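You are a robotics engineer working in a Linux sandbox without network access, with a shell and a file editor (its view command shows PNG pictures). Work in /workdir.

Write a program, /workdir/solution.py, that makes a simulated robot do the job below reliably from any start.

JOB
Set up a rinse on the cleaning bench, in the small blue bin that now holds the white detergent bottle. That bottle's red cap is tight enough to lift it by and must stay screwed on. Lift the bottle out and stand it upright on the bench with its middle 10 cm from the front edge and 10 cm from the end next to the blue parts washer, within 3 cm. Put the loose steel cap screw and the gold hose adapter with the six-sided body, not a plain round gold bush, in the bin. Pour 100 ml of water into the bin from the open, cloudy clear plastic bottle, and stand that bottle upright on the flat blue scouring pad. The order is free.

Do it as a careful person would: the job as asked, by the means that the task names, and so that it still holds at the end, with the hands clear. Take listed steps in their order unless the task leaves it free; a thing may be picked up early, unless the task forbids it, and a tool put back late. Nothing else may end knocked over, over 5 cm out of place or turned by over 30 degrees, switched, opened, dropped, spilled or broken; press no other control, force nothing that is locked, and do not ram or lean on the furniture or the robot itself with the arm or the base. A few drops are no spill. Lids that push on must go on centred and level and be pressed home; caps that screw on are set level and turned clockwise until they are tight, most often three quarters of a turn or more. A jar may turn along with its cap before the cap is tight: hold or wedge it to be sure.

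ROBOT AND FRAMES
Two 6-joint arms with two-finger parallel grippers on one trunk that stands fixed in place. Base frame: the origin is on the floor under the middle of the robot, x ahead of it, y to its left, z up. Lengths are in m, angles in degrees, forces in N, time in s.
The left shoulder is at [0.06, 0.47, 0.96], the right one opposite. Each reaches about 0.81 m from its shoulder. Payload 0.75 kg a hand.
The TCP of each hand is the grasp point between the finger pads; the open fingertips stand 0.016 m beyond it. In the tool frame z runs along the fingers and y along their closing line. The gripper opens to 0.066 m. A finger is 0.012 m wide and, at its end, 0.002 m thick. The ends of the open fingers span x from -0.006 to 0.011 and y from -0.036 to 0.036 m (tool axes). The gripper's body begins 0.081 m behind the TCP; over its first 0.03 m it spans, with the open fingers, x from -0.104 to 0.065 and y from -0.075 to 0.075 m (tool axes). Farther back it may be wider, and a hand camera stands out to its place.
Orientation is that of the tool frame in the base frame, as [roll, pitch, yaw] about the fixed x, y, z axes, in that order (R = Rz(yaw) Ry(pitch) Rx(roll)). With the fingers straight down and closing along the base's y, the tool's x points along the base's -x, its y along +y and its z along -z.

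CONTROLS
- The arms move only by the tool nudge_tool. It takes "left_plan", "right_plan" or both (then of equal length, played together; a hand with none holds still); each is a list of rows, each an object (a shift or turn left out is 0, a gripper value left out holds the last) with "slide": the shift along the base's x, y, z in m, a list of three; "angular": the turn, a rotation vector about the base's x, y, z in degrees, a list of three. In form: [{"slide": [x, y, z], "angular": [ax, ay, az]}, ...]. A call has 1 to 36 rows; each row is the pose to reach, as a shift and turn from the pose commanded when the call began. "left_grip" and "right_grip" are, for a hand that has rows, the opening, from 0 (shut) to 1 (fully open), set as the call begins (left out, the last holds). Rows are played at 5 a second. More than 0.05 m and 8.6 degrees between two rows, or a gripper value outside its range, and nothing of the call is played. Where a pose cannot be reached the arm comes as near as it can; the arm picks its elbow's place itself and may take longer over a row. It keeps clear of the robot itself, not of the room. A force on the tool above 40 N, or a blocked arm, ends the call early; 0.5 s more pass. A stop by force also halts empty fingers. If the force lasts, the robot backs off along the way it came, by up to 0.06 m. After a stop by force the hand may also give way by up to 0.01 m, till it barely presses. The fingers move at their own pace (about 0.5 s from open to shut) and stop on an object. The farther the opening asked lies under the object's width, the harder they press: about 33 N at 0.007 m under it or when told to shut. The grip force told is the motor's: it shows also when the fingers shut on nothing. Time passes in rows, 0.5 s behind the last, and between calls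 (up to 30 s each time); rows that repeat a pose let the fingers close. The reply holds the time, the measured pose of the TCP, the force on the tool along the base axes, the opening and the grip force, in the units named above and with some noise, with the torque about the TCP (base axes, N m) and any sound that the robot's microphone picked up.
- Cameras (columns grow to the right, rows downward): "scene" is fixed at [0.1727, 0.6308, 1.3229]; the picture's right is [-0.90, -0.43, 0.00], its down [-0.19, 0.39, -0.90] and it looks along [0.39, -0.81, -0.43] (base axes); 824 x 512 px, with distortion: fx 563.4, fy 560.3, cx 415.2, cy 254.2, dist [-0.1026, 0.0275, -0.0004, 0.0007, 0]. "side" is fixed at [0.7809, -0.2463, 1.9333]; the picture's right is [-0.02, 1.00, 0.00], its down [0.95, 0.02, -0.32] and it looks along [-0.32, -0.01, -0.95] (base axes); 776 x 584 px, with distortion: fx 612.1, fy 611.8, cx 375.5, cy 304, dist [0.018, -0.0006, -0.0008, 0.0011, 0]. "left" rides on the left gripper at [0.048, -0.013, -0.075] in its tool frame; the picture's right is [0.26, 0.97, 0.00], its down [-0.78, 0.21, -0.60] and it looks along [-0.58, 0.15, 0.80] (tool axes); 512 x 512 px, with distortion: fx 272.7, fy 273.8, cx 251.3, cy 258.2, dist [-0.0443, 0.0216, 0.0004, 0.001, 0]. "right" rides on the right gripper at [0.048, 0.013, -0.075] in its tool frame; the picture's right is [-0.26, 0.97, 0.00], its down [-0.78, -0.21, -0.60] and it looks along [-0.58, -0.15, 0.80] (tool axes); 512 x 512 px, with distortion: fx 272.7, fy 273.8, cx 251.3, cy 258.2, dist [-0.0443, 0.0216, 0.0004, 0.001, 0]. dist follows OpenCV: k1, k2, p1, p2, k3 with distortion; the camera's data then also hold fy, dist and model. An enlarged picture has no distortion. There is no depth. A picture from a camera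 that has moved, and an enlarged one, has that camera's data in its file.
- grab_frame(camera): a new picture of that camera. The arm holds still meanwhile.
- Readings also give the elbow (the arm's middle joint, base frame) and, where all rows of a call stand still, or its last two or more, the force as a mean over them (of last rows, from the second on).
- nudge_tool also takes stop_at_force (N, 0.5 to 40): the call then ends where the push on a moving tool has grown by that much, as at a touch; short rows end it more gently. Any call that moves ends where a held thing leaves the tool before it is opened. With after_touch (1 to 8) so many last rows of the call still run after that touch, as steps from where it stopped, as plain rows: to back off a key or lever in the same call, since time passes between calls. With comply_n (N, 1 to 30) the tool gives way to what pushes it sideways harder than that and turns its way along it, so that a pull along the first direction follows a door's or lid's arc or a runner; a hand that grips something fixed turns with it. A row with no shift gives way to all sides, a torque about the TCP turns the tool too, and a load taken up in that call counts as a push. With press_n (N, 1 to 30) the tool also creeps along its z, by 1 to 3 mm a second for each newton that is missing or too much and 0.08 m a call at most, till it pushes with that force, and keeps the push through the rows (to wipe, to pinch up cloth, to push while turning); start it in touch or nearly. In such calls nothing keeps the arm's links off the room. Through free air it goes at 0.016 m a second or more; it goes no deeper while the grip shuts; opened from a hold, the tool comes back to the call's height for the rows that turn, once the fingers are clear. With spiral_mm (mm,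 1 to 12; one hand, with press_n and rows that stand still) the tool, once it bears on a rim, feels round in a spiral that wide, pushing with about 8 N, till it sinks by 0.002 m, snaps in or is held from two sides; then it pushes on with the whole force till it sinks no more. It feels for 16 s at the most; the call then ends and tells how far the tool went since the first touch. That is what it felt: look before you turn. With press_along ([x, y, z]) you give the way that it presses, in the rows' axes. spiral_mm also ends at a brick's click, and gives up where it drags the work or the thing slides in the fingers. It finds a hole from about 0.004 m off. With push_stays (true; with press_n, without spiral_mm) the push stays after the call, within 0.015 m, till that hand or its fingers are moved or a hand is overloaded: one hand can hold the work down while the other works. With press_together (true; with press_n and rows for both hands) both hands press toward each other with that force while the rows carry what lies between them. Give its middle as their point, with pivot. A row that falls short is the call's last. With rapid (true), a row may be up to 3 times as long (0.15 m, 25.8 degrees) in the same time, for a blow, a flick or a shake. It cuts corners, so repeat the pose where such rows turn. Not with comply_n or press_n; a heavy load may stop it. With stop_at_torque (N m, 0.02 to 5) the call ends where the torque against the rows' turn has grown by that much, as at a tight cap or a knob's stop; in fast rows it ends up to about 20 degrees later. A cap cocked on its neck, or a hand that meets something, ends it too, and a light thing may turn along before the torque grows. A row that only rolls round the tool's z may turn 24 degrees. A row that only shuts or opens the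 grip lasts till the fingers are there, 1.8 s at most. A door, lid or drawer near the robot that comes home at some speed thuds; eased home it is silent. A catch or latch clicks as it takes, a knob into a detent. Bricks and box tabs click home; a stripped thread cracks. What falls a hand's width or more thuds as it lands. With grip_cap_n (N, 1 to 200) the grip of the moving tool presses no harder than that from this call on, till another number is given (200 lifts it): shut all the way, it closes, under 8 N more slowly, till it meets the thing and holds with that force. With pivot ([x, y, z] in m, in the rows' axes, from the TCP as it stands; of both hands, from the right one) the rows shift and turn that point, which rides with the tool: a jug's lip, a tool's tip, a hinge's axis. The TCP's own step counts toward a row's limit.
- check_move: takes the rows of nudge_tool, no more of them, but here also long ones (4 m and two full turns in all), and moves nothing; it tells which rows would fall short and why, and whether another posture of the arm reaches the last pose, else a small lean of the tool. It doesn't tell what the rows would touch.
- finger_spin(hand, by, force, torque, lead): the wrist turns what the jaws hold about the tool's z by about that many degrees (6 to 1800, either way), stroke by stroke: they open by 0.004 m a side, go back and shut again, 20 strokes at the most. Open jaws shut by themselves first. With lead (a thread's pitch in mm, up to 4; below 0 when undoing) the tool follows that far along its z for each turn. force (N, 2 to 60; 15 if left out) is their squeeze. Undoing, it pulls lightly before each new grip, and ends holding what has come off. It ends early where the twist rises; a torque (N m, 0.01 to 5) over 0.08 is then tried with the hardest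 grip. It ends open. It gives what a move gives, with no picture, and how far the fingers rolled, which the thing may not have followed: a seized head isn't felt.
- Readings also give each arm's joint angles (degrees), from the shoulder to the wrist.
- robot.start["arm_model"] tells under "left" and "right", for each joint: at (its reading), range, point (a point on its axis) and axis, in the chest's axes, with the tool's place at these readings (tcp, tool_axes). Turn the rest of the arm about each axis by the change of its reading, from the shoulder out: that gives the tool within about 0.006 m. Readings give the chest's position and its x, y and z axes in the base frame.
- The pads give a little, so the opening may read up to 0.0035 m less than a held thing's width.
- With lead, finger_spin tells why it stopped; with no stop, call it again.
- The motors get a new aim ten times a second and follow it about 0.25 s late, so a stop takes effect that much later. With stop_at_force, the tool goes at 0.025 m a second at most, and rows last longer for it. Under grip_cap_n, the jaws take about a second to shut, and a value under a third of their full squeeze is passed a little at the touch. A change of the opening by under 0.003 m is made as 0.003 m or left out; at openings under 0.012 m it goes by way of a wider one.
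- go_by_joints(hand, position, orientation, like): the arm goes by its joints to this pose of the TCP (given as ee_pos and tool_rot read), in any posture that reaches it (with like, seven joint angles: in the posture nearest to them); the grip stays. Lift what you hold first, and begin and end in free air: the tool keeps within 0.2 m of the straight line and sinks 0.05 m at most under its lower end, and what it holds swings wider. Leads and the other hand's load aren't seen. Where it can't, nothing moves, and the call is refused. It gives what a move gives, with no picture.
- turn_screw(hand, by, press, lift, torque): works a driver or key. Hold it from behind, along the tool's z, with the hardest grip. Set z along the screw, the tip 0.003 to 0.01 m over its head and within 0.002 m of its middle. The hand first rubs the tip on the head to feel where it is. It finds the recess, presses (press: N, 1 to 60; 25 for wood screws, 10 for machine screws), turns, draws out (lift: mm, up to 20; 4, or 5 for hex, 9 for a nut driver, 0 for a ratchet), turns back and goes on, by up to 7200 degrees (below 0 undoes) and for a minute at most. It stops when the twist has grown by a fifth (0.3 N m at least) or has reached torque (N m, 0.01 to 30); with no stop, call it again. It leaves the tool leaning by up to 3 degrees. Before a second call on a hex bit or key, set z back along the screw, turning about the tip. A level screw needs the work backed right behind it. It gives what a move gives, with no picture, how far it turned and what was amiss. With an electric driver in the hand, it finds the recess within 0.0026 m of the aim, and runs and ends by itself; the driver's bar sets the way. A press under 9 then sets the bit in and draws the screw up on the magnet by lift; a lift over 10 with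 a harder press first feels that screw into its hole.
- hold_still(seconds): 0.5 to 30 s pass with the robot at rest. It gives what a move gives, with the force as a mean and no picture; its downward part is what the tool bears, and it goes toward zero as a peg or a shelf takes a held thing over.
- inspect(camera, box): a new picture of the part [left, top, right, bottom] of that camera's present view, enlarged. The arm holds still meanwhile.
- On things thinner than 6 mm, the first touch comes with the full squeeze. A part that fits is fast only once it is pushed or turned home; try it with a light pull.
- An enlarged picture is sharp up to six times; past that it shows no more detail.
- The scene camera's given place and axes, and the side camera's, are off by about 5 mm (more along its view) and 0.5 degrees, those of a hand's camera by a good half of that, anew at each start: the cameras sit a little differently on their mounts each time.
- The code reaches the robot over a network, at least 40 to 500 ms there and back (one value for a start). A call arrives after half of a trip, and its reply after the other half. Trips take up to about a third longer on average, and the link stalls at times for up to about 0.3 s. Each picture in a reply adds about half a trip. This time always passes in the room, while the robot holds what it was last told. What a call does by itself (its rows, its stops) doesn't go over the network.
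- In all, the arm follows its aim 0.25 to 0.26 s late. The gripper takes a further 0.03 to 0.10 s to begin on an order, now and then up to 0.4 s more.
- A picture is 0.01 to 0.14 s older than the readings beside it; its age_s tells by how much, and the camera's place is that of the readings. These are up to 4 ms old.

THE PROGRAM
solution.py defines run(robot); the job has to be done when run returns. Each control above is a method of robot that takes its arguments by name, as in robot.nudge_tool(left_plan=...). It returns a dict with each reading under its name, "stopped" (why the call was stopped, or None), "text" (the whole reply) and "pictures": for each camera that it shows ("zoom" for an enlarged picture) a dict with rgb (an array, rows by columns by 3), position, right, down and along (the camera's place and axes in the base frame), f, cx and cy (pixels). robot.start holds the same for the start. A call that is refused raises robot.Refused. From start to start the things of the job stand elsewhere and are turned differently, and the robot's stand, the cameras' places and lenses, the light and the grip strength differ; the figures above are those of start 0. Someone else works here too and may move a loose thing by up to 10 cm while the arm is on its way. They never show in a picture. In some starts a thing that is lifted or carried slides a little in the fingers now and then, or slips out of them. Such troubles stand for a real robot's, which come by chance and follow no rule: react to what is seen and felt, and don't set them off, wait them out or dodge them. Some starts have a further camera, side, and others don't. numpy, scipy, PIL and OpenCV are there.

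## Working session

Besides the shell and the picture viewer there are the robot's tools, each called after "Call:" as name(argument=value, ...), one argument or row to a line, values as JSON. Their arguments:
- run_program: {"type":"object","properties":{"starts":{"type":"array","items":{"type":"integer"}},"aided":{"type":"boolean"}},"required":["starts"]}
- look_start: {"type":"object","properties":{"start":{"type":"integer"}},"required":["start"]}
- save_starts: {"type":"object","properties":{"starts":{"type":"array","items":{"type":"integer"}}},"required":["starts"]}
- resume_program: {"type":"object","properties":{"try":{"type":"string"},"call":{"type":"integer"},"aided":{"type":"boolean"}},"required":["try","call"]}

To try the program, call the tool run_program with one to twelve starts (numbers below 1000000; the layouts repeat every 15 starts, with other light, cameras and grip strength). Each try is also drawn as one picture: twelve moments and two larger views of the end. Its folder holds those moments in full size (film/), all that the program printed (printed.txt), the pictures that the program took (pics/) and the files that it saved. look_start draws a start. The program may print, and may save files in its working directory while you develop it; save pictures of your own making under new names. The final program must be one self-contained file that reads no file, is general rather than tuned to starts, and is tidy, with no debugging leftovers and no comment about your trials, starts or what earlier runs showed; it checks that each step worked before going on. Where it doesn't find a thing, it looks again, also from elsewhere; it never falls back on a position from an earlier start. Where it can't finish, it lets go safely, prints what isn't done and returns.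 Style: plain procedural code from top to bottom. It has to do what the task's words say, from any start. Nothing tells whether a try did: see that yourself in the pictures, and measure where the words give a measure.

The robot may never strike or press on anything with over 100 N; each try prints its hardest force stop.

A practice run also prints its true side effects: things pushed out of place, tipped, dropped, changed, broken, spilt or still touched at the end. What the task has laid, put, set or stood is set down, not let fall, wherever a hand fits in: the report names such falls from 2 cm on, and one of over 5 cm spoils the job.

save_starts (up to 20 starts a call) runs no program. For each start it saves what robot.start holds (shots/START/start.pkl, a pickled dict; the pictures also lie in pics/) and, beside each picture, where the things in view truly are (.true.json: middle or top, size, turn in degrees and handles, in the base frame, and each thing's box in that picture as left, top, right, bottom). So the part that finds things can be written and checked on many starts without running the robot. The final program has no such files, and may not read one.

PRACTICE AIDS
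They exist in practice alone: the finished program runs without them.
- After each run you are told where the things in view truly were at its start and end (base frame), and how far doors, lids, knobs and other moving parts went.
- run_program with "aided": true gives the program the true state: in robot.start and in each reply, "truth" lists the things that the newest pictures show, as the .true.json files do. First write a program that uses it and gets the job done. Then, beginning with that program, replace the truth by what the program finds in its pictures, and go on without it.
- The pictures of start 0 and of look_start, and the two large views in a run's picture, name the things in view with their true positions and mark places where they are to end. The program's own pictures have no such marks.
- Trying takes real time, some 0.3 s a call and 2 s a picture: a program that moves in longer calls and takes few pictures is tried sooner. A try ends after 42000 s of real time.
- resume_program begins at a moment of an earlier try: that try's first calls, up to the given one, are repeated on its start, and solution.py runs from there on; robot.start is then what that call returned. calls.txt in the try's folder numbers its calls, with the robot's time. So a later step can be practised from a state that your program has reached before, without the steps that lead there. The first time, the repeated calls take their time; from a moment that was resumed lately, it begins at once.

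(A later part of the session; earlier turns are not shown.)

```bash
cd /workdir; cat src/35_find.py src/40_arm.py
```

```text
# ------------------------------------------------------------------ finding things

def grid(low, high, step):
    counts = np.maximum(np.ceil((np.array(high) - low) / step), 1).astype(int)
    axes = [a + (np.arange(n) + 0.5) * (b - a) / n for a, b, n in zip(low, high, counts)]
    return np.stack(np.meshgrid(*axes, indexing="ij"), -1).reshape(-1, len(axes))


def faces(view, point):
    return (point - view["position"]) @ view["axes"][:, 2] > 0.03 and np.abs(project(view, point) / view["size"] - 0.5).max() < 0.8


def evidence(world, view, kind):
    """How much the picture speaks for the thing where the map has it."""
    camera, thing = furnished(corrected(world, view), others(world, kind)), world["things"][kind]
    return float(rate(camera, thing, np.zeros((1, 3)), max(blur_for(camera, thing) / 2, 1.0))[0])


def search(world, views, kind, low, high):
    """Look for a thing on the bench within a rectangle. Returns the map with the best find, and the summed evidence."""
    period = SHAPES[kind]["period"]
    apart = [thing for thing in others(world, kind) if "bench" not in (kind, thing["kind"]) and {kind, thing["kind"]} not in TOGETHER]
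    cameras = [furnished(corrected(world, view), others(world, kind)) for view in views]
    tiles = grid(low, high, 0.09)
    half = tiles[0] - low
    trials = []
    for tile, yaw in itertools.product(tiles, np.arange(0, period or 1, 10 if period == 180 else 20)):
        thing = dict(kind=kind, foot=np.r_[tile, BENCH], axes=yawed(yaw))
        facing = [(view, blur_for(view, thing)) for view in cameras if kind == "bench" or faces(view, thing["foot"] + 0.02 * UP)]
        if not facing:
            continue
        step = np.mean([1.6 * blur * np.linalg.norm(thing["foot"] - view["position"]) / view["focal"][0] for view, blur in facing])
        shifts = grid(np.r_[-half, 0], np.r_[half, 0], max(step, 0.0025))
        scores = sum(rate(view, thing, shifts, blur) for view, blur in facing)
        for other in apart:
            gap = np.linalg.norm((thing["foot"] + shifts - other["foot"])[:, :2], axis=1)
            scores[gap < SHAPES[kind]["radius"] + SHAPES[other["kind"]]["radius"]] = -1
        trials.append((scores.max(), thing["foot"] + shifts[scores.argmax()], thing["axes"]))
    finds, tried = [(world, 0.0)], []
    for _, foot, axes in sorted(trials, key=lambda trial: -trial[0]):
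        if len(tried) < 5 and sum(np.linalg.norm(foot - earlier) < 0.012 for earlier in tried) < 2:
            tried.append(foot)
            trial, score = suppose(world, kind, foot, axes, [0.03, 0.0005, 0.1, 10 if period else 1]), 0.0
            for view in views:
                trial = fit(next_view(trial, view), view, [kind], max(4 * blur_for(view, trial["things"][kind]), 6))
                score += evidence(trial, view, kind)
            finds.append((trial, score))
    return max(finds, key=lambda find: find[1])


def track(world, view, reach=10):
    """The map after a new picture, the things that it confirms, and those that it should show but does not."""
    world, kinds, missed = next_view(world, view), list(world["things"]), []
    starts = [np.zeros(len(world["errors"]))]
    slots = SLOTS.get(view["camera"] + " arm")
    if slots is not None and world["spread"][slots[3], slots[3]] > np.radians(2) ** 2:
        starts += [sign * 0.06 * (np.arange(len(starts[0])) == slot) for slot in slots[3:] for sign in (1, -1)]
        reach = 24
    while True:
        trial = max((fit(world, view, kinds, reach, start) for start in starts),
                    key=lambda trial: sum(trial["things"][kind]["support"] * trial["things"][kind]["seen"] for kind in kinds))
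        seen = {kind: trial["things"][kind]["seen"] for kind in kinds}
        doubtful = [kind for kind in kinds if seen[kind] > 0 and evidence(trial, view, kind) < 0.2 * seen[kind]]
        if not doubtful:
            return trial, [kind for kind in kinds if seen[kind] > 0.15], missed
        kinds = [kind for kind in kinds if kind not in doubtful]
        missed += [kind for kind in doubtful if seen[kind] > 0.4]


def fit_mount(world, view, tool, pictures):
    """Find how a hand's camera sits, from its open fingers; the brightest of several pictures shows them best."""
    view = dict(view, log=np.log(np.max(pictures, 0).astype(np.float32) + 12), blurs={}, free=np.full_like(view["free"], FAR),
                twists=view["twists"][6:], slots=view["slots"][6:])
    trial = fit(suppose(world, "fingers", *tool, [0, 0, 0, 0]), view, ["fingers"], 24)
    return forget(trial, "fingers") if trial["things"]["fingers"]["support"] > 0.55 else world


def zone(world, kind):
    """The rectangle in which a thing can be."""
    things = world["things"]
    if kind == "bench":
        return np.array([0.2, 0.08]), np.array([0.44, 0.42])
    if kind == "bin" and "detergent" in things and len(things) == 1:
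        return things["detergent"]["foot"][:2] - 0.045, things["detergent"]["foot"][:2] + 0.045
    if "bench" in things:
        return things["bench"]["foot"][:2] + [0.0, -0.47], things["bench"]["foot"][:2] + [0.5, 0.0]
    return np.array([0.26, -0.28]), np.array([0.8, 0.35])


def build_map(world, views):
    """Find the coloured things picture by picture, which corrects the cameras, then the faint ones in all at once."""
    for view in views:
        world = track(world, view)[0]
        for kind in ("detergent", "bin", "adapter", "pad"):
            if kind not in world["things"]:
                trial, score = search(world, [view], kind, *zone(world, kind))
                world = trial if score > 0.5 else world
    for kind in ("bench", "detergent", "bin", "pad", "adapter", "water bottle", "screw"):
        if kind not in world["things"]:
            trial, score = search(world, views, kind, *zone(world, kind))
            world = trial if score > 0.9 else world
    return world


# ------------------------------------------------------------------ arm geometry

SHOULDER = {"left": np.array([0.06, 0.47, 0.96]), "right": np.array([0.06, -0.47, 0.96])}
UPPER_ARM, FOREARM, HAND, ELBOW_OFFSET = 0.3059, 0.30, 0.20, 11.31


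def aim(yaw, pitch, roll=0.0):
    """Tool axes for fingers that point to the yaw and so many degrees below level."""
    return Rotation.from_euler("ZYZ", [yaw, 90 + pitch, roll], degrees=True).as_matrix()


def bearing(hand, point):
    away = np.asarray(point)[..., :2] - SHOULDER[hand][:2]
    return np.degrees(np.arctan2(away[..., 1], away[..., 0]))


def level(yaw):
    return yawed(yaw)[:, 0]


def postures(hand, points, axes, bend):
    """Elbows, wrists and joint angles for tool poses; bend is +1 with the wrist bent down, -1 up."""
    wrists = points - HAND * axes[:, :, 2]
    arm = wrists - SHOULDER[hand]
    length = np.clip(np.linalg.norm(arm, axis=1), 0.05, UPPER_ARM + FOREARM - 1e-4)
    azimuth = np.arctan2(arm[:, 1], arm[:, 0])
    rise = np.arctan2(arm[:, 2], np.hypot(arm[:, 0], arm[:, 1]))
    upper = rise + np.arccos((length ** 2 + UPPER_ARM ** 2 - FOREARM ** 2) / (2 * length * UPPER_ARM))
    lower = rise - np.arccos((length ** 2 + FOREARM ** 2 - UPPER_ARM ** 2) / (2 * length * FOREARM))
    elbows = SHOULDER[hand] + UPPER_ARM * np.c_[np.cos(upper) * np.cos(azimuth), np.cos(upper) * np.sin(azimuth), np.sin(upper)]
    local = Rotation.from_euler("ZY", np.c_[azimuth, np.pi / 2 - lower]).as_matrix().transpose(0, 2, 1) @ axes
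    twist = np.arctan2(bend * local[:, 1, 2], bend * local[:, 0, 2])
    flex = bend * np.arccos(np.clip(local[:, 2, 2], -1, 1))
    roll = np.arctan2(bend * local[:, 2, 1], -bend * local[:, 2, 0])
    side = 1 if hand == "right" else -1
    lean = np.pi / 2 - upper - np.radians(ELBOW_OFFSET)
    joints = np.c_[side * azimuth, lean, 0 * lean, np.pi / 2 - lower - lean, side * twist, flex, side * roll]
    return elbows, wrists, np.degrees(joints)


def trace(hand, poses, stride, sweep):
    """Tool poses along straight lines through the poses, at most a stride (m) and a sweep (degrees) apart."""
    points, axes = [poses[0][0][None]], [poses[0][1][None]]
    for (start, start_axes), (end, end_axes) in zip(poses, poses[1:]):
        first, last = yawed(-bearing(hand, start)) @ start_axes, yawed(-bearing(hand, end)) @ end_axes
        change = Rotation.from_matrix(last @ first.T).as_rotvec()
        angle = np.degrees(np.linalg.norm(change)) + abs(bearing(hand, end) - bearing(hand, start))
        count = int(np.ceil(max(np.linalg.norm(end - start) / stride, angle / sweep, 1)))
        share = np.arange(1, count + 1)[:, None] / count
        points.append(start + share * (end - start))
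        axes.append(turn(np.radians(bearing(hand, points[-1]))[:, None] * UP) @ turn(share * change) @ first)
    return np.vstack(points), np.vstack(axes)


def joint_twists(model, angles):
    """The axes of an arm's six joints at these angles."""
    chain = np.array([[np.add(point, UP * 0.96), axis, np.zeros(3)] for point, axis in zip(model["point"], model["axis"])])
    amounts = np.radians(np.subtract(angles, model["at"]))
    twists = []
    for index in (0, 1, 3, 4, 5, 6):
        point, axis = twisted(chain[index, 0], chain[index, 1], chain[:index], amounts[:index])
        twists.append([point, axis, np.zeros(3)])
    return np.array(twists)
```

```bash
cd /workdir; cat src/45_room.py src/50_move.py
```

```text
# ------------------------------------------------------------------ room for the arms

def block(low, high, origin, axes=np.eye(3), rounding=0.0):
    """An upright obstacle: middle, turn, half sizes and the radius of its upright edges."""
    low, high = np.array(low, float), np.array(high, float)
    return np.r_[origin + axes @ (low + high) / 2, np.radians(heading(axes)), (high - low) / 2, rounding]


def post(origin, radius, bottom, top):
    return block([0, 0, bottom], [0, 0, top], origin, rounding=radius)


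def blocks(thing):
    """The obstacles that a thing makes; with the bench come the bath and its bowl, the oven and the washer."""
    foot, axes = thing["foot"], thing["axes"]
    if thing["kind"] == "bench":
        return [block([0.05, -0.76, 0], [0.34, -0.45, 0.118], foot, axes), post(placed(thing, np.array([0.207, -0.6, 0])), 0.118, 0, 0.182),
                block([0.15, -1.3, 0], [0.65, -0.85, 0.43], foot, axes), block([-0.03, 0.13, -0.5], [0.8, 0.9, 0.14], foot, axes)]
    if thing["kind"] == "bin":
        return [block(np.multiply(low, [side, side, 1]), np.multiply(high, [side, side, 1]), foot, axes) for side in (1, -1)
                for low, high in (([0.07, -0.0625, 0], [0.085, 0.0625, 0.06]), ([-0.085, 0.048, 0], [0.085, 0.0625, 0.06]))]
    posts = {"detergent": [(0.036, 0.155), (0.023, 0.209)], "water bottle": [(0.04, 0.122), (0.029, 0.142)],
             "adapter": [(0.015, 0.038)], "screw": [(0.018, 0.018)], "pad": []}[thing["kind"]]
    return [post(foot, radius, 0, top) for radius, top in posts]


def hand_balls(hand, opening):
    """The hand as balls in the tool frame (x, y, z, radius); the ten that make the fingers come first."""
    fingers = [[0.004 + 0.06 * back, side * (opening / 2 + 0.001 + 0.15 * back), 0.012 - back, 0.005 + 0.17 * back]
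               for side in (1, -1) for back in (0.0, 0.012, 0.028, 0.048, 0.07)]
    rail = [[x, y, -0.097, 0.02] for x in (-0.016, 0.016) for y in (-0.057, -0.028, 0.0, 0.028, 0.057)]
    mounts = [[0.048, 0.013 if hand == "right" else -0.013, -0.082, 0.021], [-0.08, 0, -0.105, 0.034], [-0.05, 0, -0.135, 0.025]]
    return np.array(fingers + rail + mounts + [[0, 0, z, 0.043] for z in (-0.13, -0.165, -0.2)])


def load_balls(kind):
    """A held thing as balls in its own frame."""
    if kind in ("adapter", "screw"):
        return np.array([[0, 0, 0.012, 0.018]])
    radius = SHAPES[kind]["radius"]
    sole = np.c_[ring(radius - 0.012, 0.012, 8), np.full(8, 0.012)]
    return np.vstack([sole, [[0, 0, z, radius] for z in np.linspace(0.04, 0.135 if kind == "detergent" else 0.1, 4)]])


def arm_balls(job, hand, points, axes, opening):
    """Middles and radii of the balls that make the hand, the forearm and, last, the load, for each tool pose."""
    elbows, wrists, _ = postures(hand, points, axes, job["bend"][hand])
    local = hand_balls(hand, opening)
    middles = [points[:, None] + local[:, :3] @ axes.transpose(0, 2, 1),
               wrists[:, None] + np.linspace(0.2, 1, 5)[:, None] * (elbows - wrists)[:, None]]
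    radii = [local[:, 3], np.full(5, 0.04)]
    if hand in job["held"]:
        load = job["held"][hand]
        local = load_balls(load["kind"])
        middles.append(points[:, None] + placed(load, local[:, :3]) @ axes.transpose(0, 2, 1))
        radii.append(local[:, 3])
    return np.concatenate(middles, 1), np.concatenate(radii)


def obstacles(job, hand, ignore):
    ignore = list(ignore) + [load["kind"] for load in job["held"].values()]
    found = [item for kind, thing in job["map"]["things"].items() if kind not in ignore for item in blocks(thing)]
    other = "left" if hand == "right" else "right"
    point, axes = tool(job, other)
    middles, radii = arm_balls(job, other, point[None], axes[None], job["opening"][other])
    return np.array(found + [post(middle, radius + 0.01, -radius, radius) for middle, radius in zip(middles[0], radii)])


def margins(job, hand, points, axes, ignore=(), opening=None):
    """For each tool pose, the room (m) to the nearest obstacle or to the arm's own limits."""
    middles, radii = arm_balls(job, hand, points, axes, opening or job["opening"][hand])
    room = (middles[:, 10:26, 2] - radii[10:26]).min(1) - BENCH
    for x, y, z, yaw, half_x, half_y, half_z, rounding in obstacles(job, hand, ignore):
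        local = np.abs((middles - [x, y, z]) @ turn(UP * yaw)) - np.abs([half_x, half_y, half_z])
        aside = np.hypot(np.maximum(local[..., 0], 0), np.maximum(local[..., 1], 0)) + np.minimum(local[..., :2].max(-1), 0) - rounding
        gap = np.hypot(np.maximum(aside, 0), np.maximum(local[..., 2], 0)) + np.minimum(np.maximum(aside, local[..., 2]), 0)
        room = np.minimum(room, (gap - radii).min(1))
    _, wrists, joints = postures(hand, points, axes, job["bend"][hand])
    bend = np.abs(joints[:, 5])
    limits = np.min([bend - 8, (116 if job["bend"][hand] > 0 else 102) - bend, 170 - np.abs(joints[:, [4, 6]]).max(1),
                     68 - joints[:, 1], 170 - joints[:, 3]], 0)
    return np.min([room, 0.003 * limits, 1.5 * (0.602 - np.linalg.norm(wrists - SHOULDER[hand], axis=1))], 0)


def rate_paths(job, hand, paths, ignore=(), opening=None):
    """For each list of tool poses, the least room along it and a cost that grows with tightness and length."""
    traced = [trace(hand, path, 0.02, 8) if len(path) > 1 else (path[0][0][None], path[0][1][None]) for path in paths]
    room = margins(job, hand, np.vstack([points for points, _ in traced]), np.vstack([axes for _, axes in traced]), ignore, opening)
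    parts = np.split(room, np.cumsum([len(points) for points, _ in traced])[:-1])
    return np.array([part.min() for part in parts]), np.array([(0.1 + np.maximum(1 - part / 0.035, 0) ** 2 * 4).sum() for part in parts])


def route(job, hand, start, goal, ignore=()):
    """Tool poses that lead to the goal with the most room, and the least room on that way."""
    points, axes = trace(hand, [start, goal], FAR, 2)
    paths = [[start, goal]]
    for height in max(start[0][2], goal[0][2]) + np.array([0.0, 0.04, 0.08, 0.13, 0.19]):
        over_start, over_goal = [(np.r_[point[:2], height], turned) for point, turned in (start, goal)]
        paths += [[start, over_start, over_goal, goal], [start, over_start, goal], [start, over_goal, goal]]
        for shift in grid([-0.2, -0.2], [0.2, 0.2], 0.08):
            via = np.r_[(start[0] + goal[0])[:2] / 2 + shift, height]
            middle = len(points) // 2
            paths.append([start, (via, yawed(bearing(hand, via) - bearing(hand, points[middle])) @ axes[middle]), goal])
    room, cost = rate_paths(job, hand, paths, ignore)
    best = np.argmin(cost - 1000 * np.minimum(room, 0.008))
    return paths[best][1:], room[best]


# ------------------------------------------------------------------ moving

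def reading(job, hand):
    return np.array(job["readings"][hand + "_ee_pos"]), Rotation.from_euler("xyz", job["readings"][hand + "_tool_rot"], degrees=True).as_matrix()


def arm_twists(job, hand, angles=None):
    return joint_twists(job["robot"].start["arm_model"][hand], job["readings"][hand + "_joint angles"] if angles is None else angles)


def tool(job, hand):
    """Where the tool truly is: its reading, corrected by the joint errors in the map."""
    return twisted(*reading(job, hand), arm_twists(job, hand), job["map"]["errors"][SLOTS[hand + " arm"]])


def as_read(job, hand, pose):
    """What the tool reads when it is truly at the pose."""
    angles = postures(hand, pose[0][None], pose[1][None], job["bend"][hand])[2][0]
    return twisted(*pose, arm_twists(job, hand, angles), -job["map"]["errors"][SLOTS[hand + " arm"]])


def polar(hand, azimuth, reach, height, pitch):
    return np.r_[(SHOULDER[hand] + reach * level(azimuth))[:2], height], aim(azimuth, pitch)


def shifted(pose, shift):
    return pose[0] + shift, pose[1]


def note_reply(job, reply):
    """Keep the readings, and carry the held things along in the map."""
    job["readings"] = reply
    for hand, load in job["held"].items():
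        point, axes = tool(job, hand)
        job["map"] = suppose(job["map"], load["kind"], point + axes @ load["foot"], axes @ load["axes"], [0.004, 0.004, 2, 2])


def send(job, hand, waypoints, pace=1.0, **options):
    """Lead the hand's command through the waypoints. Returns why it stopped early, or None."""
    points, axes = trace(hand, [job["command"][hand]] + waypoints, 0.03 * pace, 6 * pace)
    for first in range(1, len(points), 36):
        start, start_axes = job["command"][hand]
        poses = list(zip(points[first:first + 36], axes[first:first + 36]))
        rows = [dict(slide=(point - start).tolist(), angular=Rotation.from_matrix(turned @ start_axes.T).as_rotvec(degrees=True).tolist())
                for point, turned in poses]
        note_reply(job, job["robot"].nudge_tool(**{hand + "_plan": rows}, **options))
        stopped = job["readings"]["stopped"]
        if not stopped and np.linalg.norm(reading(job, hand)[0] - poses[-1][0]) > 0.05:
            stopped = "fell short"
        job["command"][hand] = reading(job, hand) if stopped else poses[-1]
        if stopped:
            return stopped
    return None


def move(job, hand, poses, pace=1.0, **options):
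    """Move through true poses."""
    return send(job, hand, [as_read(job, hand, pose) for pose in poses], pace, **options)


def nudge(job, hand, pose, pace=0.5, **options):
    """Move by the difference to a true pose, so that the arm keeps the lead that its friction needs."""
    (point, axes), (command, command_axes) = tool(job, hand), job["command"][hand]
    return send(job, hand, [(command + pose[0] - point, pose[1] @ axes.T @ command_axes)], pace, **options)


def settle(job, hand, pose, tolerance=0.002):
    """Nudge until the tool is at the pose. Returns whether it got there."""
    for _ in range(7):
        point, axes = tool(job, hand)
        if np.linalg.norm(point - pose[0]) < tolerance and Rotation.from_matrix(axes @ pose[1].T).magnitude() < 12 * tolerance:
            return True
        if nudge(job, hand, pose):
            return False
    return np.linalg.norm(tool(job, hand)[0] - pose[0]) < 2 * tolerance


def travel(job, hand, goal, pace=1.0, ignore=()):
    """Go to a pose round the obstacles. Returns why it stopped early, or None."""
    start = tool(job, hand)
    poses, room = route(job, hand, start, goal, ignore)
    if room < min(margins(job, hand, start[0][None], start[1][None], ignore)[0], 0) - 0.004:
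        raise RuntimeError(f"the {hand} hand finds no free way")
    return move(job, hand, poses, pace)


def flip_wrist(job, hand, pose, bend):
    """Go to a pose in free air by the joints, ending with the wrist bent down (+1) or up (-1)."""
    job["bend"][hand] = bend
    point, axes = job["command"][hand] = as_read(job, hand, pose)
    like = postures(hand, point[None], axes[None], bend)[2][0]
    note_reply(job, job["robot"].go_by_joints(hand=hand, position=point.tolist(), like=like.tolist(),
                                              orientation=Rotation.from_matrix(axes).as_euler("xyz", degrees=True).tolist()))


def set_fingers(job, hand, opening):
    """Open or shut the fingers where they are. Returns the opening that they come to."""
    rows = [dict(slide=[0, 0, 0], angular=[0, 0, 0])] * 3
    note_reply(job, job["robot"].nudge_tool(**{hand + "_plan": rows, hand + "_grip": opening / OPEN}))
    if job["readings"]["stopped"]:
        job["command"][hand] = reading(job, hand)
    job["opening"][hand] = job["readings"][hand + "_width"]
    return job["opening"][hand]


# ------------------------------------------------------------------ looking

REST = {"left": (-75, 0.27, 1.17, 70), "right": (25, 0.27, 1.17, 70)}
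SURVEY = {"right": [(45, 0.36, 1.17, 65), (55, 0.45, 1.12, 70), (45, 0.45, 1.11, 80)],
          "left": [(-45, 0.32, 1.17, 60), (-48, 0.28, 1.12, 85), (-45, 0.42, 1.12, 55)]}


def photograph(job, camera, box=None):
    reply = job["robot"].grab_frame(camera=camera) if box is None else job["robot"].inspect(camera=camera, box=box)
    picture = reply["pictures"][camera if box is None else "zoom"]
    if camera == "scene":
        return fixed_view(picture)
    return hand_view(picture, camera, reading(job, camera), arm_twists(job, camera), job["opening"][camera])


def look(job, camera, box=None):
    """Take a picture and bring the map up to date. Returns the things that it confirms."""
    job["view"] = photograph(job, camera, box)
    job["map"], confirmed, missed = track(job["map"], job["view"])
    for hand, load in job["held"].items():
        point, axes = tool(job, hand)
        thing = job["map"]["things"][load["kind"]]
        if load["kind"] in confirmed:
            load.update(foot=(thing["foot"] - point) @ axes, axes=axes.T @ thing["axes"])
    return confirmed


def survey(job):
    """Raise both hands, photograph the bench from several sides and build the map."""
    start, views = job["robot"].start, []
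    for hand in ("left", "right"):
        azimuth = bearing(hand, tool(job, hand)[0])
        move(job, hand, [polar(hand, step, *REST[hand][1:]) for step in np.linspace(azimuth, REST[hand][0], 4)])
    for hand in ("right", "left"):
        for place in SURVEY[hand]:
            move(job, hand, [polar(hand, *place)])
            views.append(photograph(job, hand))
        move(job, hand, [polar(hand, *REST[hand])])
        first = reading(dict(readings=start), hand)
        view = hand_view(start["pictures"][hand], hand, first, arm_twists(job, hand), OPEN)
        job["map"] = fit_mount(job["map"], view, first, [seen["rgb"] for seen in views[-3:]] + [view["rgb"]])
    job["map"] = build_map(job["map"], views)
    job["map"] = track(job["map"], photograph(job, "scene"), 16)[0]
```

```bash
cd /workdir; cat dev/hook.py dev/common.py dev/build.sh; cat dev/t_map.py
```

```text
# ---- development hook (not part of the final program)
import pickle, time, os, traceback
np.set_printoptions(precision=4, suppress=True, linewidth=200)
DEV = dict(calls=[], job=None, marks=[])
_LOG = open('dev.txt', 'w')
def dbg(*a): print(len(DEV['calls']), *a, file=_LOG, flush=True)
def _rv(R): return Rotation.from_matrix(R).as_rotvec(degrees=True)
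def _pack(x):
    if isinstance(x, dict): return {k: (('png', cv2.imencode('.png', v)[1]) if k == 'rgb' else _pack(v)) for k, v in x.items()}
    return x
def _unpack(x):
    if isinstance(x, dict): return {k: (cv2.imdecode(v[1], 1) if k == 'rgb' else _unpack(v)) for k, v in x.items()}
    return x
class Proxy:
    def __init__(s, robot, replay=None, upto=0):
        s.r, s.rep, s.upto = robot, replay, upto; s.start = _unpack(replay['start']) if replay else robot.start
        s.Refused = robot.Refused if robot else KeyError
    def __getattr__(s, name):
        def call(**kw):
            n = len(DEV['calls'])
            if n < s.upto:
                c = s.rep['calls'][n]
                if c[0] != name: raise SystemExit(f'replay differs at {n}: {c[0]} vs {name}')
                r = _unpack(c[2])
            elif s.r is None: raise SystemExit('end of replay')
            else: r = getattr(s.r, name)(**kw)
            DEV['calls'].append((name, kw, _pack(r)))
            if name not in ('grab_frame', 'inspect'):
                h = kw.get('hand') or ('left' if 'left_plan' in kw else 'right')
                extra = [l for l in r['text'].split('\n') if l.strip() and not l.startswith(('left', 'right', 'chest', 'clock'))]
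                dbg(' ', h[0], name[:5], len(kw.get(h + '_plan', [])), {k: v for k, v in kw.items() if k.startswith('stop') or 'grip' in k} or '', 't%.0f' % r['clock'], np.round(r[h + '_ee_pos'], 4), 'q', np.round(r[h + '_joint angles']).astype(int)[[0, 1, 3, 4, 5, 6]], 'F', np.round(r[h + '_ft_force']), 'w', r[h + '_width'], r[h + '_finger_force'], r['stopped'] or '', ' '.join(extra)[:260])
            return r
        return call
def _wrap(name, fmt):
    f = globals()[name]
    def g(*a, **k):
        t = time.process_time(); r = f(*a, **k); m = fmt(r, *a, **k)
        if m: dbg(name, m, '[%.1fs]' % (time.process_time() - t))
        return r
    globals()[name] = g
def _things(w, kinds=None): return ' '.join('%s(%.0f,%.0f,%.0f|%.0f|t%.0f)' % (k[:3], *(t['foot'] * 1000 - [0, 0, 820]), heading(t['axes']), np.degrees(np.arccos(np.clip(t['axes'][2, 2], -1, 1)))) for k, t in w['things'].items() if kinds is None or k in kinds)
def _track(r, world, view, *a):
    c = corrected(r[0], view); DEV['marks'].append((len(DEV['calls']), {k: c[k] for k in ('position', 'axes')}, r[0]['things'], r[1], r[2]))
    return '%s %s sup %s strain %.0f%s' % (view['camera'], _things(r[0], r[1]), [int(100 * r[0]['things'][k]['support']) for k in r[1]], r[0]['strain'], ' MISSED ' + str(r[2]) if r[2] else '')
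_wrap('track', _track)
_wrap('search', lambda r, w, v, k, lo, hi: '%s views %d score %.2f %s' % (k, len(v), r[1], _things(r[0], [k])))
_wrap('route', lambda r, job, h, s, g, *a: '%s room %.3f via %s' % (h, r[1], [p.round(2).tolist() for p, _ in r[0]]))
_wrap('settle', lambda r, job, h, p, *a: '%s err %s %s' % (r, ((tool(job, h)[0] - p[0]) * 1000).round(1), _rv(tool(job, h)[1] @ p[1].T).round(1)))
_wrap('fit_mount', lambda r, w, v, *a: '%s %s' % (v['camera'], (r['errors'][SLOTS[v['camera'] + ' camera']] * 1000).round(1)))
for _n, _f in globals().get('DEV_WRAPS', {}).items(): _wrap(_n, _f)
_run = run
def run(robot, replay=None, upto=0):
    if robot is not None and os.path.exists('/workdir/dev/resume.txt'):
        a = open('/workdir/dev/resume.txt').read().split(); replay = pickle.load(open(f'/workdir/runs/{a[0]}/calls.pkl', 'rb')); upto = int(a[1])
    p = Proxy(robot, replay, upto)
    try: _run(p)
    except Exception:
        dbg(traceback.format_exc()); print(traceback.format_exc()[-900:])
    finally:
        if robot is not None: pickle.dump(dict(start=_pack(p.start), calls=DEV['calls'], marks=DEV['marks']), open('calls.pkl', 'wb'))
import os
os.environ['OMP_NUM_THREADS']=os.environ['OPENBLAS_NUM_THREADS']='1'
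import glob,pickle,json,sys,time
src=''.join(open(f).read() for f in sorted(glob.glob('/workdir/src/[0-9]*.py')))
exec(compile(src,'sol','exec'))
np.set_printoptions(precision=4,suppress=True,linewidth=170)
NAMES={'detergent':'detergent bottle','water bottle':'catch bottle','bin':'parts bin','pad':'scouring pad','adapter':'hose adapter','screw':'kit screw'}
def truth_things(lst):
    T={t['name']:t for t in lst}; out={}
    for k,n in NAMES.items():
        if n in T: out[k]=dict(kind=k,foot=np.r_[T[n]['centre'][:2],BENCH],axes=yawed(T[n]['yaw']+(90 if k=='bin' else 0)))
    if 'cleaning bench top' in T:
        t=T['cleaning bench top']['top']; out['bench']=dict(kind='bench',foot=np.array([t[0]-0.17,t[1]+0.2,BENCH]),axes=np.eye(3))
    return out
def shot(i):
    s=pickle.load(open(f'/workdir/shots/{i}/start.pkl','rb')); lst=[]
    for f in glob.glob(f'/workdir/shots/{i}/pics/*.true.json'): lst+=json.load(open(f))['things']
    return s,truth_things(lst)
def loadrun(run):
    D=pickle.load(open(f'/workdir/runs/{run}/log.pkl','rb')); L=D['log']
    lst=list(D['start'].get('truth',[]))
    for e in L: lst+=e['truth'] or []
    return D['start'],L,truth_things(lst),{t['name']:t for t in lst}
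def rtool(r,h): return np.array(r[h+'_ee_pos']),Rotation.from_euler('xyz',r[h+'_tool_rot'],degrees=True).as_matrix()
def mkview(start,cam,pic,r):
    if cam=='scene': return fixed_view(pic)
    return hand_view(pic,cam,rtool(r,cam),joint_twists(start['arm_model'][cam],r[cam+'_joint angles']),r[cam+'_width'])
def rv(R): return Rotation.from_matrix(R).as_rotvec(degrees=True)
def draw(view,things,im=None,col=(255,0,255),sc=1,others=()):
    if im is None: im=cv2.resize(view['rgb'],None,fx=sc,fy=sc,interpolation=cv2.INTER_CUBIC)
    for t in things:
        p,n,_=outline(view,t,7/sc)
        if not len(p): continue
        px=project(view,p[:,2]); ok=visible(furnished(view,[o for o in things if o is not t]),t,px[None])[0] if 'free' in view and t['kind']!='fingers' else np.ones(len(px),bool)
        for a in (px[ok]+.5)*sc-.5:
            if abs(a).max()<4000: cv2.circle(im,(int(a[0]*16),int(a[1]*16)),14,col,-1,cv2.LINE_AA,4)
    return im
def sheet(ims,cols,H,path='/workdir/dev/m1.png'):
    ims=[cv2.resize(i,(max(1,int(i.shape[1]*H/i.shape[0])),H),interpolation=cv2.INTER_AREA) for i in ims]
    rows=[np.hstack(ims[k:k+cols]) for k in range(0,len(ims),cols)]; W=max(r.shape[1] for r in rows)
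    cv2.imwrite(path,np.vstack([np.pad(r,((0,0),(0,W-r.shape[1]),(0,0))) for r in rows])[:,:,::-1])
def dyaw(a,b):
    p=SHAPES[a['kind']]['period']
    return 0 if not p else (heading(a['axes'])-heading(b['axes'])+p/2)%p-p/2
RUNS=['006_start3','007_start18','007_start1','007_start7','007_start11','007_start41']
#!/bin/bash
# build.sh [extra files]: development build with the logging hook
cd /workdir; cat src/[0-9]*.py "$@" dev/hook.py > solution.py; python -m py_compile solution.py && wc -l solution.py; rm -rf __pycache__
exec(open('/workdir/dev/common.py').read())
_s=search; LOG=[]
def search(w,views,k,lo,hi):
    r=_s(w,views,k,lo,hi); LOG.append('%s%d %.2f'%(k[:3],len(views),r[1])); return r
_t=track
def track(w,v,reach=10):
    r=_t(w,v,reach)
    if r[2]: LOG.append('MISS'+str(r[2]))
    return r
for run in RUNS[int(sys.argv[1])::2]:
    start,L,T,_=loadrun(run); w=empty_map(); t0=time.time(); LOG.clear()
    V={i:mkview(start,L[i]['cam'],L[i]['pic'],L[i]['read']) for i in (0,2,3,4,5,6,7)}
    for h,I in (('left',(2,3,4)),('right',(5,6,7))): w=fit_mount(w,V[I[0]],rtool(L[I[0]]['read'],h),[V[i]['rgb'] for i in I])
    w=build_map(w,[V[i] for i in (5,6,7,3,2,4)])
    print(run,'%.0fs'%(time.time()-t0),' '.join(LOG)); print('    ',' | '.join('%s (%d,%d) %d'%(k[:3],*((t['foot']-T[k]['foot'])[:2]*1000),dyaw(t,T[k])) for k,t in w['things'].items()),flush=True)
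```

View /workdir/start0/pics/000_scene.png

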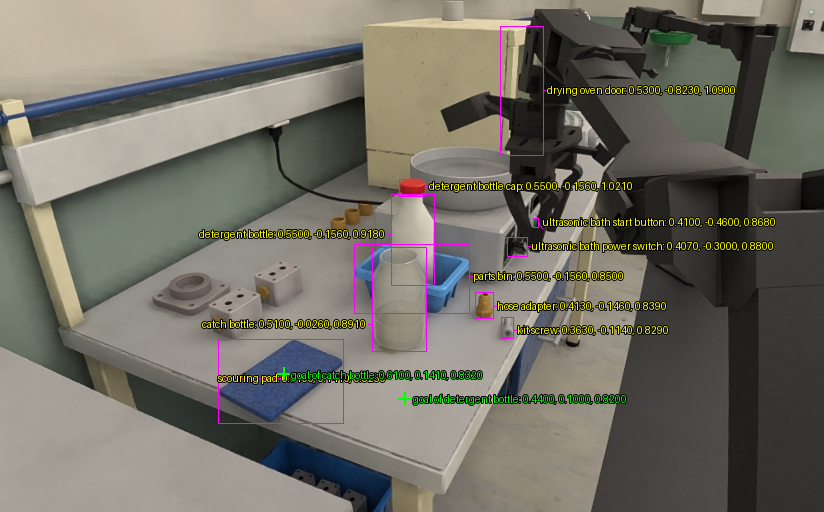

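View /workdir/start0/pics/000_side.png

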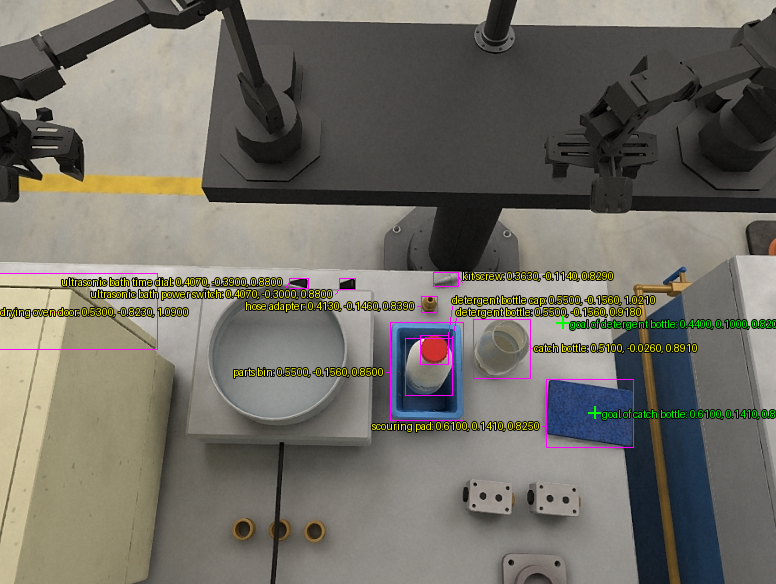

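```bash
cd /workdir; cat dev/t_lay.py; python dev/t_lay.py; python - <<'E'
import json
d=json.load(open('/workdir/shots/0/pics/'+[f for f in __import__('os').listdir('/workdir/shots/0/pics') if 'side.true' in f][0]))
for t in d['things']: print({k:v for k,v in t.items() if k!='box'})
E
```

```text
exec(open('/workdir/dev/common.py').read())
for i in range(15):
    lst=[]
    for j in range(i,60,15):
        for f in glob.glob(f'/workdir/shots/{j}/pics/*.true.json'): lst+=json.load(open(f))['things']
    T=truth_things(lst); N={}
    for t in lst: N.setdefault(t['name'],t)
    c=T['bench']['foot'][:2]
    f=lambda p: '(%.0f,%.0f)'%tuple(np.array(p[:2])*100)
    g=lambda n: f(np.array(N[n].get('centre',N[n].get('top')))[:2]-c) if n in N else '-'
    s=shot(i)[0]
    print(i,'corner',f(c),'G',f(c+[.1,-.1]),'bin',f(T['bin']['foot']),'%.0f'%(heading(T['bin']['axes'])%180),'jar',f(T['water bottle']['foot']),'pad',f(T['pad']['foot']),'ad',f(T['adapter']['foot']),'sc',f(T['screw']['foot']),'%.0f'%heading(T['screw']['axes']),'| rel: power',g('ultrasonic bath power switch'),'oven',g('drying oven door'),'blocks',{f(np.array(t['centre'][:2])-c) for t in lst[:200] if t['name']=='oily valve block'},'L',f(s['left_ee_pos']),'R',f(s['right_ee_pos']))
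print(N['ultrasonic bath power switch'],N['oily bush'])
0 corner (34,20) G (44,10) bin (55,-16) 0 jar (51,-3) pad (61,14) ad (41,-15) sc (36,-11) -74 | rel: power (7,-50) oven (19,-102) blocks set() L (28,7) R (29,-75)
1 corner (34,25) G (44,15) bin (63,-8) 0 jar (58,10) pad (71,14) ad (43,-5) sc (51,-3) -40 | rel: power (7,-50) oven (19,-102) blocks set() L (27,10) R (27,-10)
2 corner (29,30) G (39,20) bin (47,-3) 0 jar (43,10) pad (54,22) ad (36,6) sc (32,-3) -170 | rel: power (7,-50) oven (19,-102) blocks {'(39,-11)'} L (31,17) R (36,-68)
3 corner (29,25) G (39,15) bin (50,-11) 0 jar (46,2) pad (57,14) ad (31,10) sc (35,-8) 76 | rel: power (7,-50) oven (19,-102) blocks set() L (31,17) R (31,-17)
4 corner (29,30) G (39,20) bin (50,-6) 0 jar (46,7) pad (54,22) ad (31,15) sc (36,-1) 126 | rel: power (7,-50) oven (19,-102) blocks set() L (31,18) R (35,-68)
5 corner (29,25) G (39,15) bin (50,-14) 0 jar (46,-0) pad (54,15) ad (31,5) sc (32,-9) 107 | rel: power (7,-50) oven (19,-102) blocks set() L (28,8) R (45,-53)
6 corner (29,20) G (39,10) bin (50,-17) 0 jar (48,-3) pad (57,14) ad (33,-8) sc (34,-16) 65 | rel: power (7,-50) oven (19,-102) blocks set() L (28,7) R (29,-21)
7 corner (29,25) G (39,15) bin (46,-8) 0 jar (42,5) pad (56,8) ad (32,11) sc (31,-6) 164 | rel: power (7,-50) oven - blocks {'(38,-11)'} L (27,10) R (26,-12)
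8 corner (29,25) G (39,15) bin (53,-8) 0 jar (49,5) pad (60,19) ad (34,2) sc (40,-2) -54 | rel: power (7,-50) oven (19,-102) blocks set() L (27,11) R (26,-12)
9 corner (29,30) G (39,20) bin (47,-3) 0 jar (43,10) pad (59,21) ad (32,12) sc (32,1) 35 | rel: power (7,-50) oven (19,-102) blocks {'(39,-22)', '(39,-11)'} L (29,20) R (28,-62)
10 corner (29,30) G (39,20) bin (50,-8) 0 jar (48,6) pad (56,20) ad (31,2) sc (35,-4) -68 | rel: power (7,-50) oven (19,-102) blocks set() L (27,11) R (34,-70)
11 corner (29,20) G (39,10) bin (50,-17) 0 jar (48,3) pad (59,6) ad (36,1) sc (36,-7) 122 | rel: power (7,-50) oven (19,-102) blocks set() L (27,10) R (31,-17)
12 corner (29,20) G (39,10) bin (54,-13) 0 jar (50,0) pad (62,9) ad (40,-11) sc (32,-14) -114 | rel: power (7,-50) oven (19,-102) blocks set() L (28,8) R (23,-67)
13 corner (29,20) G (39,10) bin (50,-17) 0 jar (47,-2) pad (57,12) ad (34,-5) sc (37,-13) 68 | rel: power (7,-50) oven (19,-102) blocks set() L (28,7) R (30,-19)
14 corner (29,25) G (39,15) bin (50,-12) 0 jar (45,3) pad (59,7) ad (36,-4) sc (37,-10) -73 | rel: power (7,-50) oven (19,-102) blocks set() L (28,9) R (39,-58)
{'name': 'detergent bottle', 'centre': [0.55, -0.156, 0.918], 'size': [0.072, 0.07, 0.19], 'yaw': 90.0, 'tilt': 0, 'foot_top_z': [0.823, 1.013]}
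{'name': 'cleaning bench top', 'top': [0.51, 0.0, 0.82], 'size': [0.3, 0.28], 'yaw': -90.0}
{'name': 'hose adapter', 'centre': [0.413, -0.146, 0.839], 'size': [0.031, 0.027, 0.038], 'yaw': 33.0, 'tilt': 0, 'foot_top_z': [0.82, 0.858]}
{'name': 'parts bin', 'centre': [0.55, -0.156, 0.85], 'size': [0.125, 0.17, 0.06], 'yaw': 90.0, 'tilt': 0, 'foot_top_z': [0.82, 0.88]}
{'name': 'kit screw', 'centre': [0.363, -0.114, 0.829], 'size': [0.046, 0.017, 0.018], 'yaw': -73.0, 'tilt': 0, 'foot_top_z': [0.82, 0.838]}
{'name': 'catch bottle', 'centre': [0.51, -0.026, 0.891], 'size': [0.08, 0.079, 0.142], 'yaw': 90.0, 'tilt': 0, 'foot_top_z': [0.82, 0.962]}
{'name': 'scouring pad', 'centre': [0.61, 0.141, 0.825], 'size': [0.15, 0.1, 0.009], 'yaw': 83.0, 'tilt': 0, 'foot_top_z': [0.82, 0.829]}
{'name': 'drying oven door', 'centre': [0.53, -0.823, 1.09], 'handles': [[0.482, -1.01, 1.09]], 'moves': 'turns', 'axis': [0.0, 0.0, -1.0], 'pivot': [0.522, -0.61, 0.94], 'now': 0.0, 'shut_open': [0.0, 105.0]}
{'name': 'drying oven time dial', 'centre': [0.527, -0.77, 0.882], 'handles': [[0.518, -0.77, 0.882]], 'moves': 'turns', 'axis': [1.0, 0.0, 0.0], 'pivot': [0.54, -0.77, 0.882], 'now': -0.0, 'shut_open': [0.0, 120.0]}
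{'name': 'drying oven power switch', 'centre': [0.527, -0.67, 0.882], 'handles': [[0.518, -0.67, 0.882]], 'moves': 'turns', 'axis': [1.0, 0.0, 0.0], 'pivot': [0.54, -0.67, 0.882], 'now': -0.0, 'shut_open': [0.0, 90.0]}
{'name': 'drying oven start button', 'centre': [0.53, -0.905, 0.868], 'handles': [[0.524, -0.905, 0.868]], 'moves': 'slides', 'axis': [1.0, 0.0, 0.0], 'now': -0.0, 'shut_open': [0.0, 0.004]}
{'name': 'detergent bottle cap', 'centre': [0.55, -0.156, 1.021], 'size': [0.041, 0.041, 0.016], 'yaw': 90.0, 'tilt': 0, 'foot_top_z': [1.013, 1.029]}
{'name': 'ultrasonic bath start button', 'centre': [0.41, -0.46, 0.868], 'handles': [[0.404, -0.46, 0.868]], 'moves': 'slides', 'axis': [1.0, 0.0, 0.0], 'now': -0.0, 'shut_open': [0.0, 0.004]}
{'name': 'ultrasonic bath time dial', 'centre': [0.407, -0.39, 0.88], 'handles': [[0.398, -0.39, 0.88]], 'moves': 'turns', 'axis': [1.0, 0.0, 0.0], 'pivot': [0.42, -0.39, 0.88], 'now': -0.0, 'shut_open': [0.0, 120.0]}
{'name': 'ultrasonic bath power switch', 'centre': [0.407, -0.3, 0.88], 'handles': [[0.398, -0.3, 0.88]], 'moves': 'turns', 'axis': [1.0, 0.0, 0.0], 'pivot': [0.42, -0.3, 0.88], 'now': -0.0, 'shut_open': [0.0, 90.0]}Traceback (most recent call last):
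  File "/workdir/dev/t_lay.py", line 13, in <module>
    print(N['ultrasonic bath power switch'],N['oily bush'])
                                            ~^^^^^^^^^^^^^
KeyError: 'oily bush'
```

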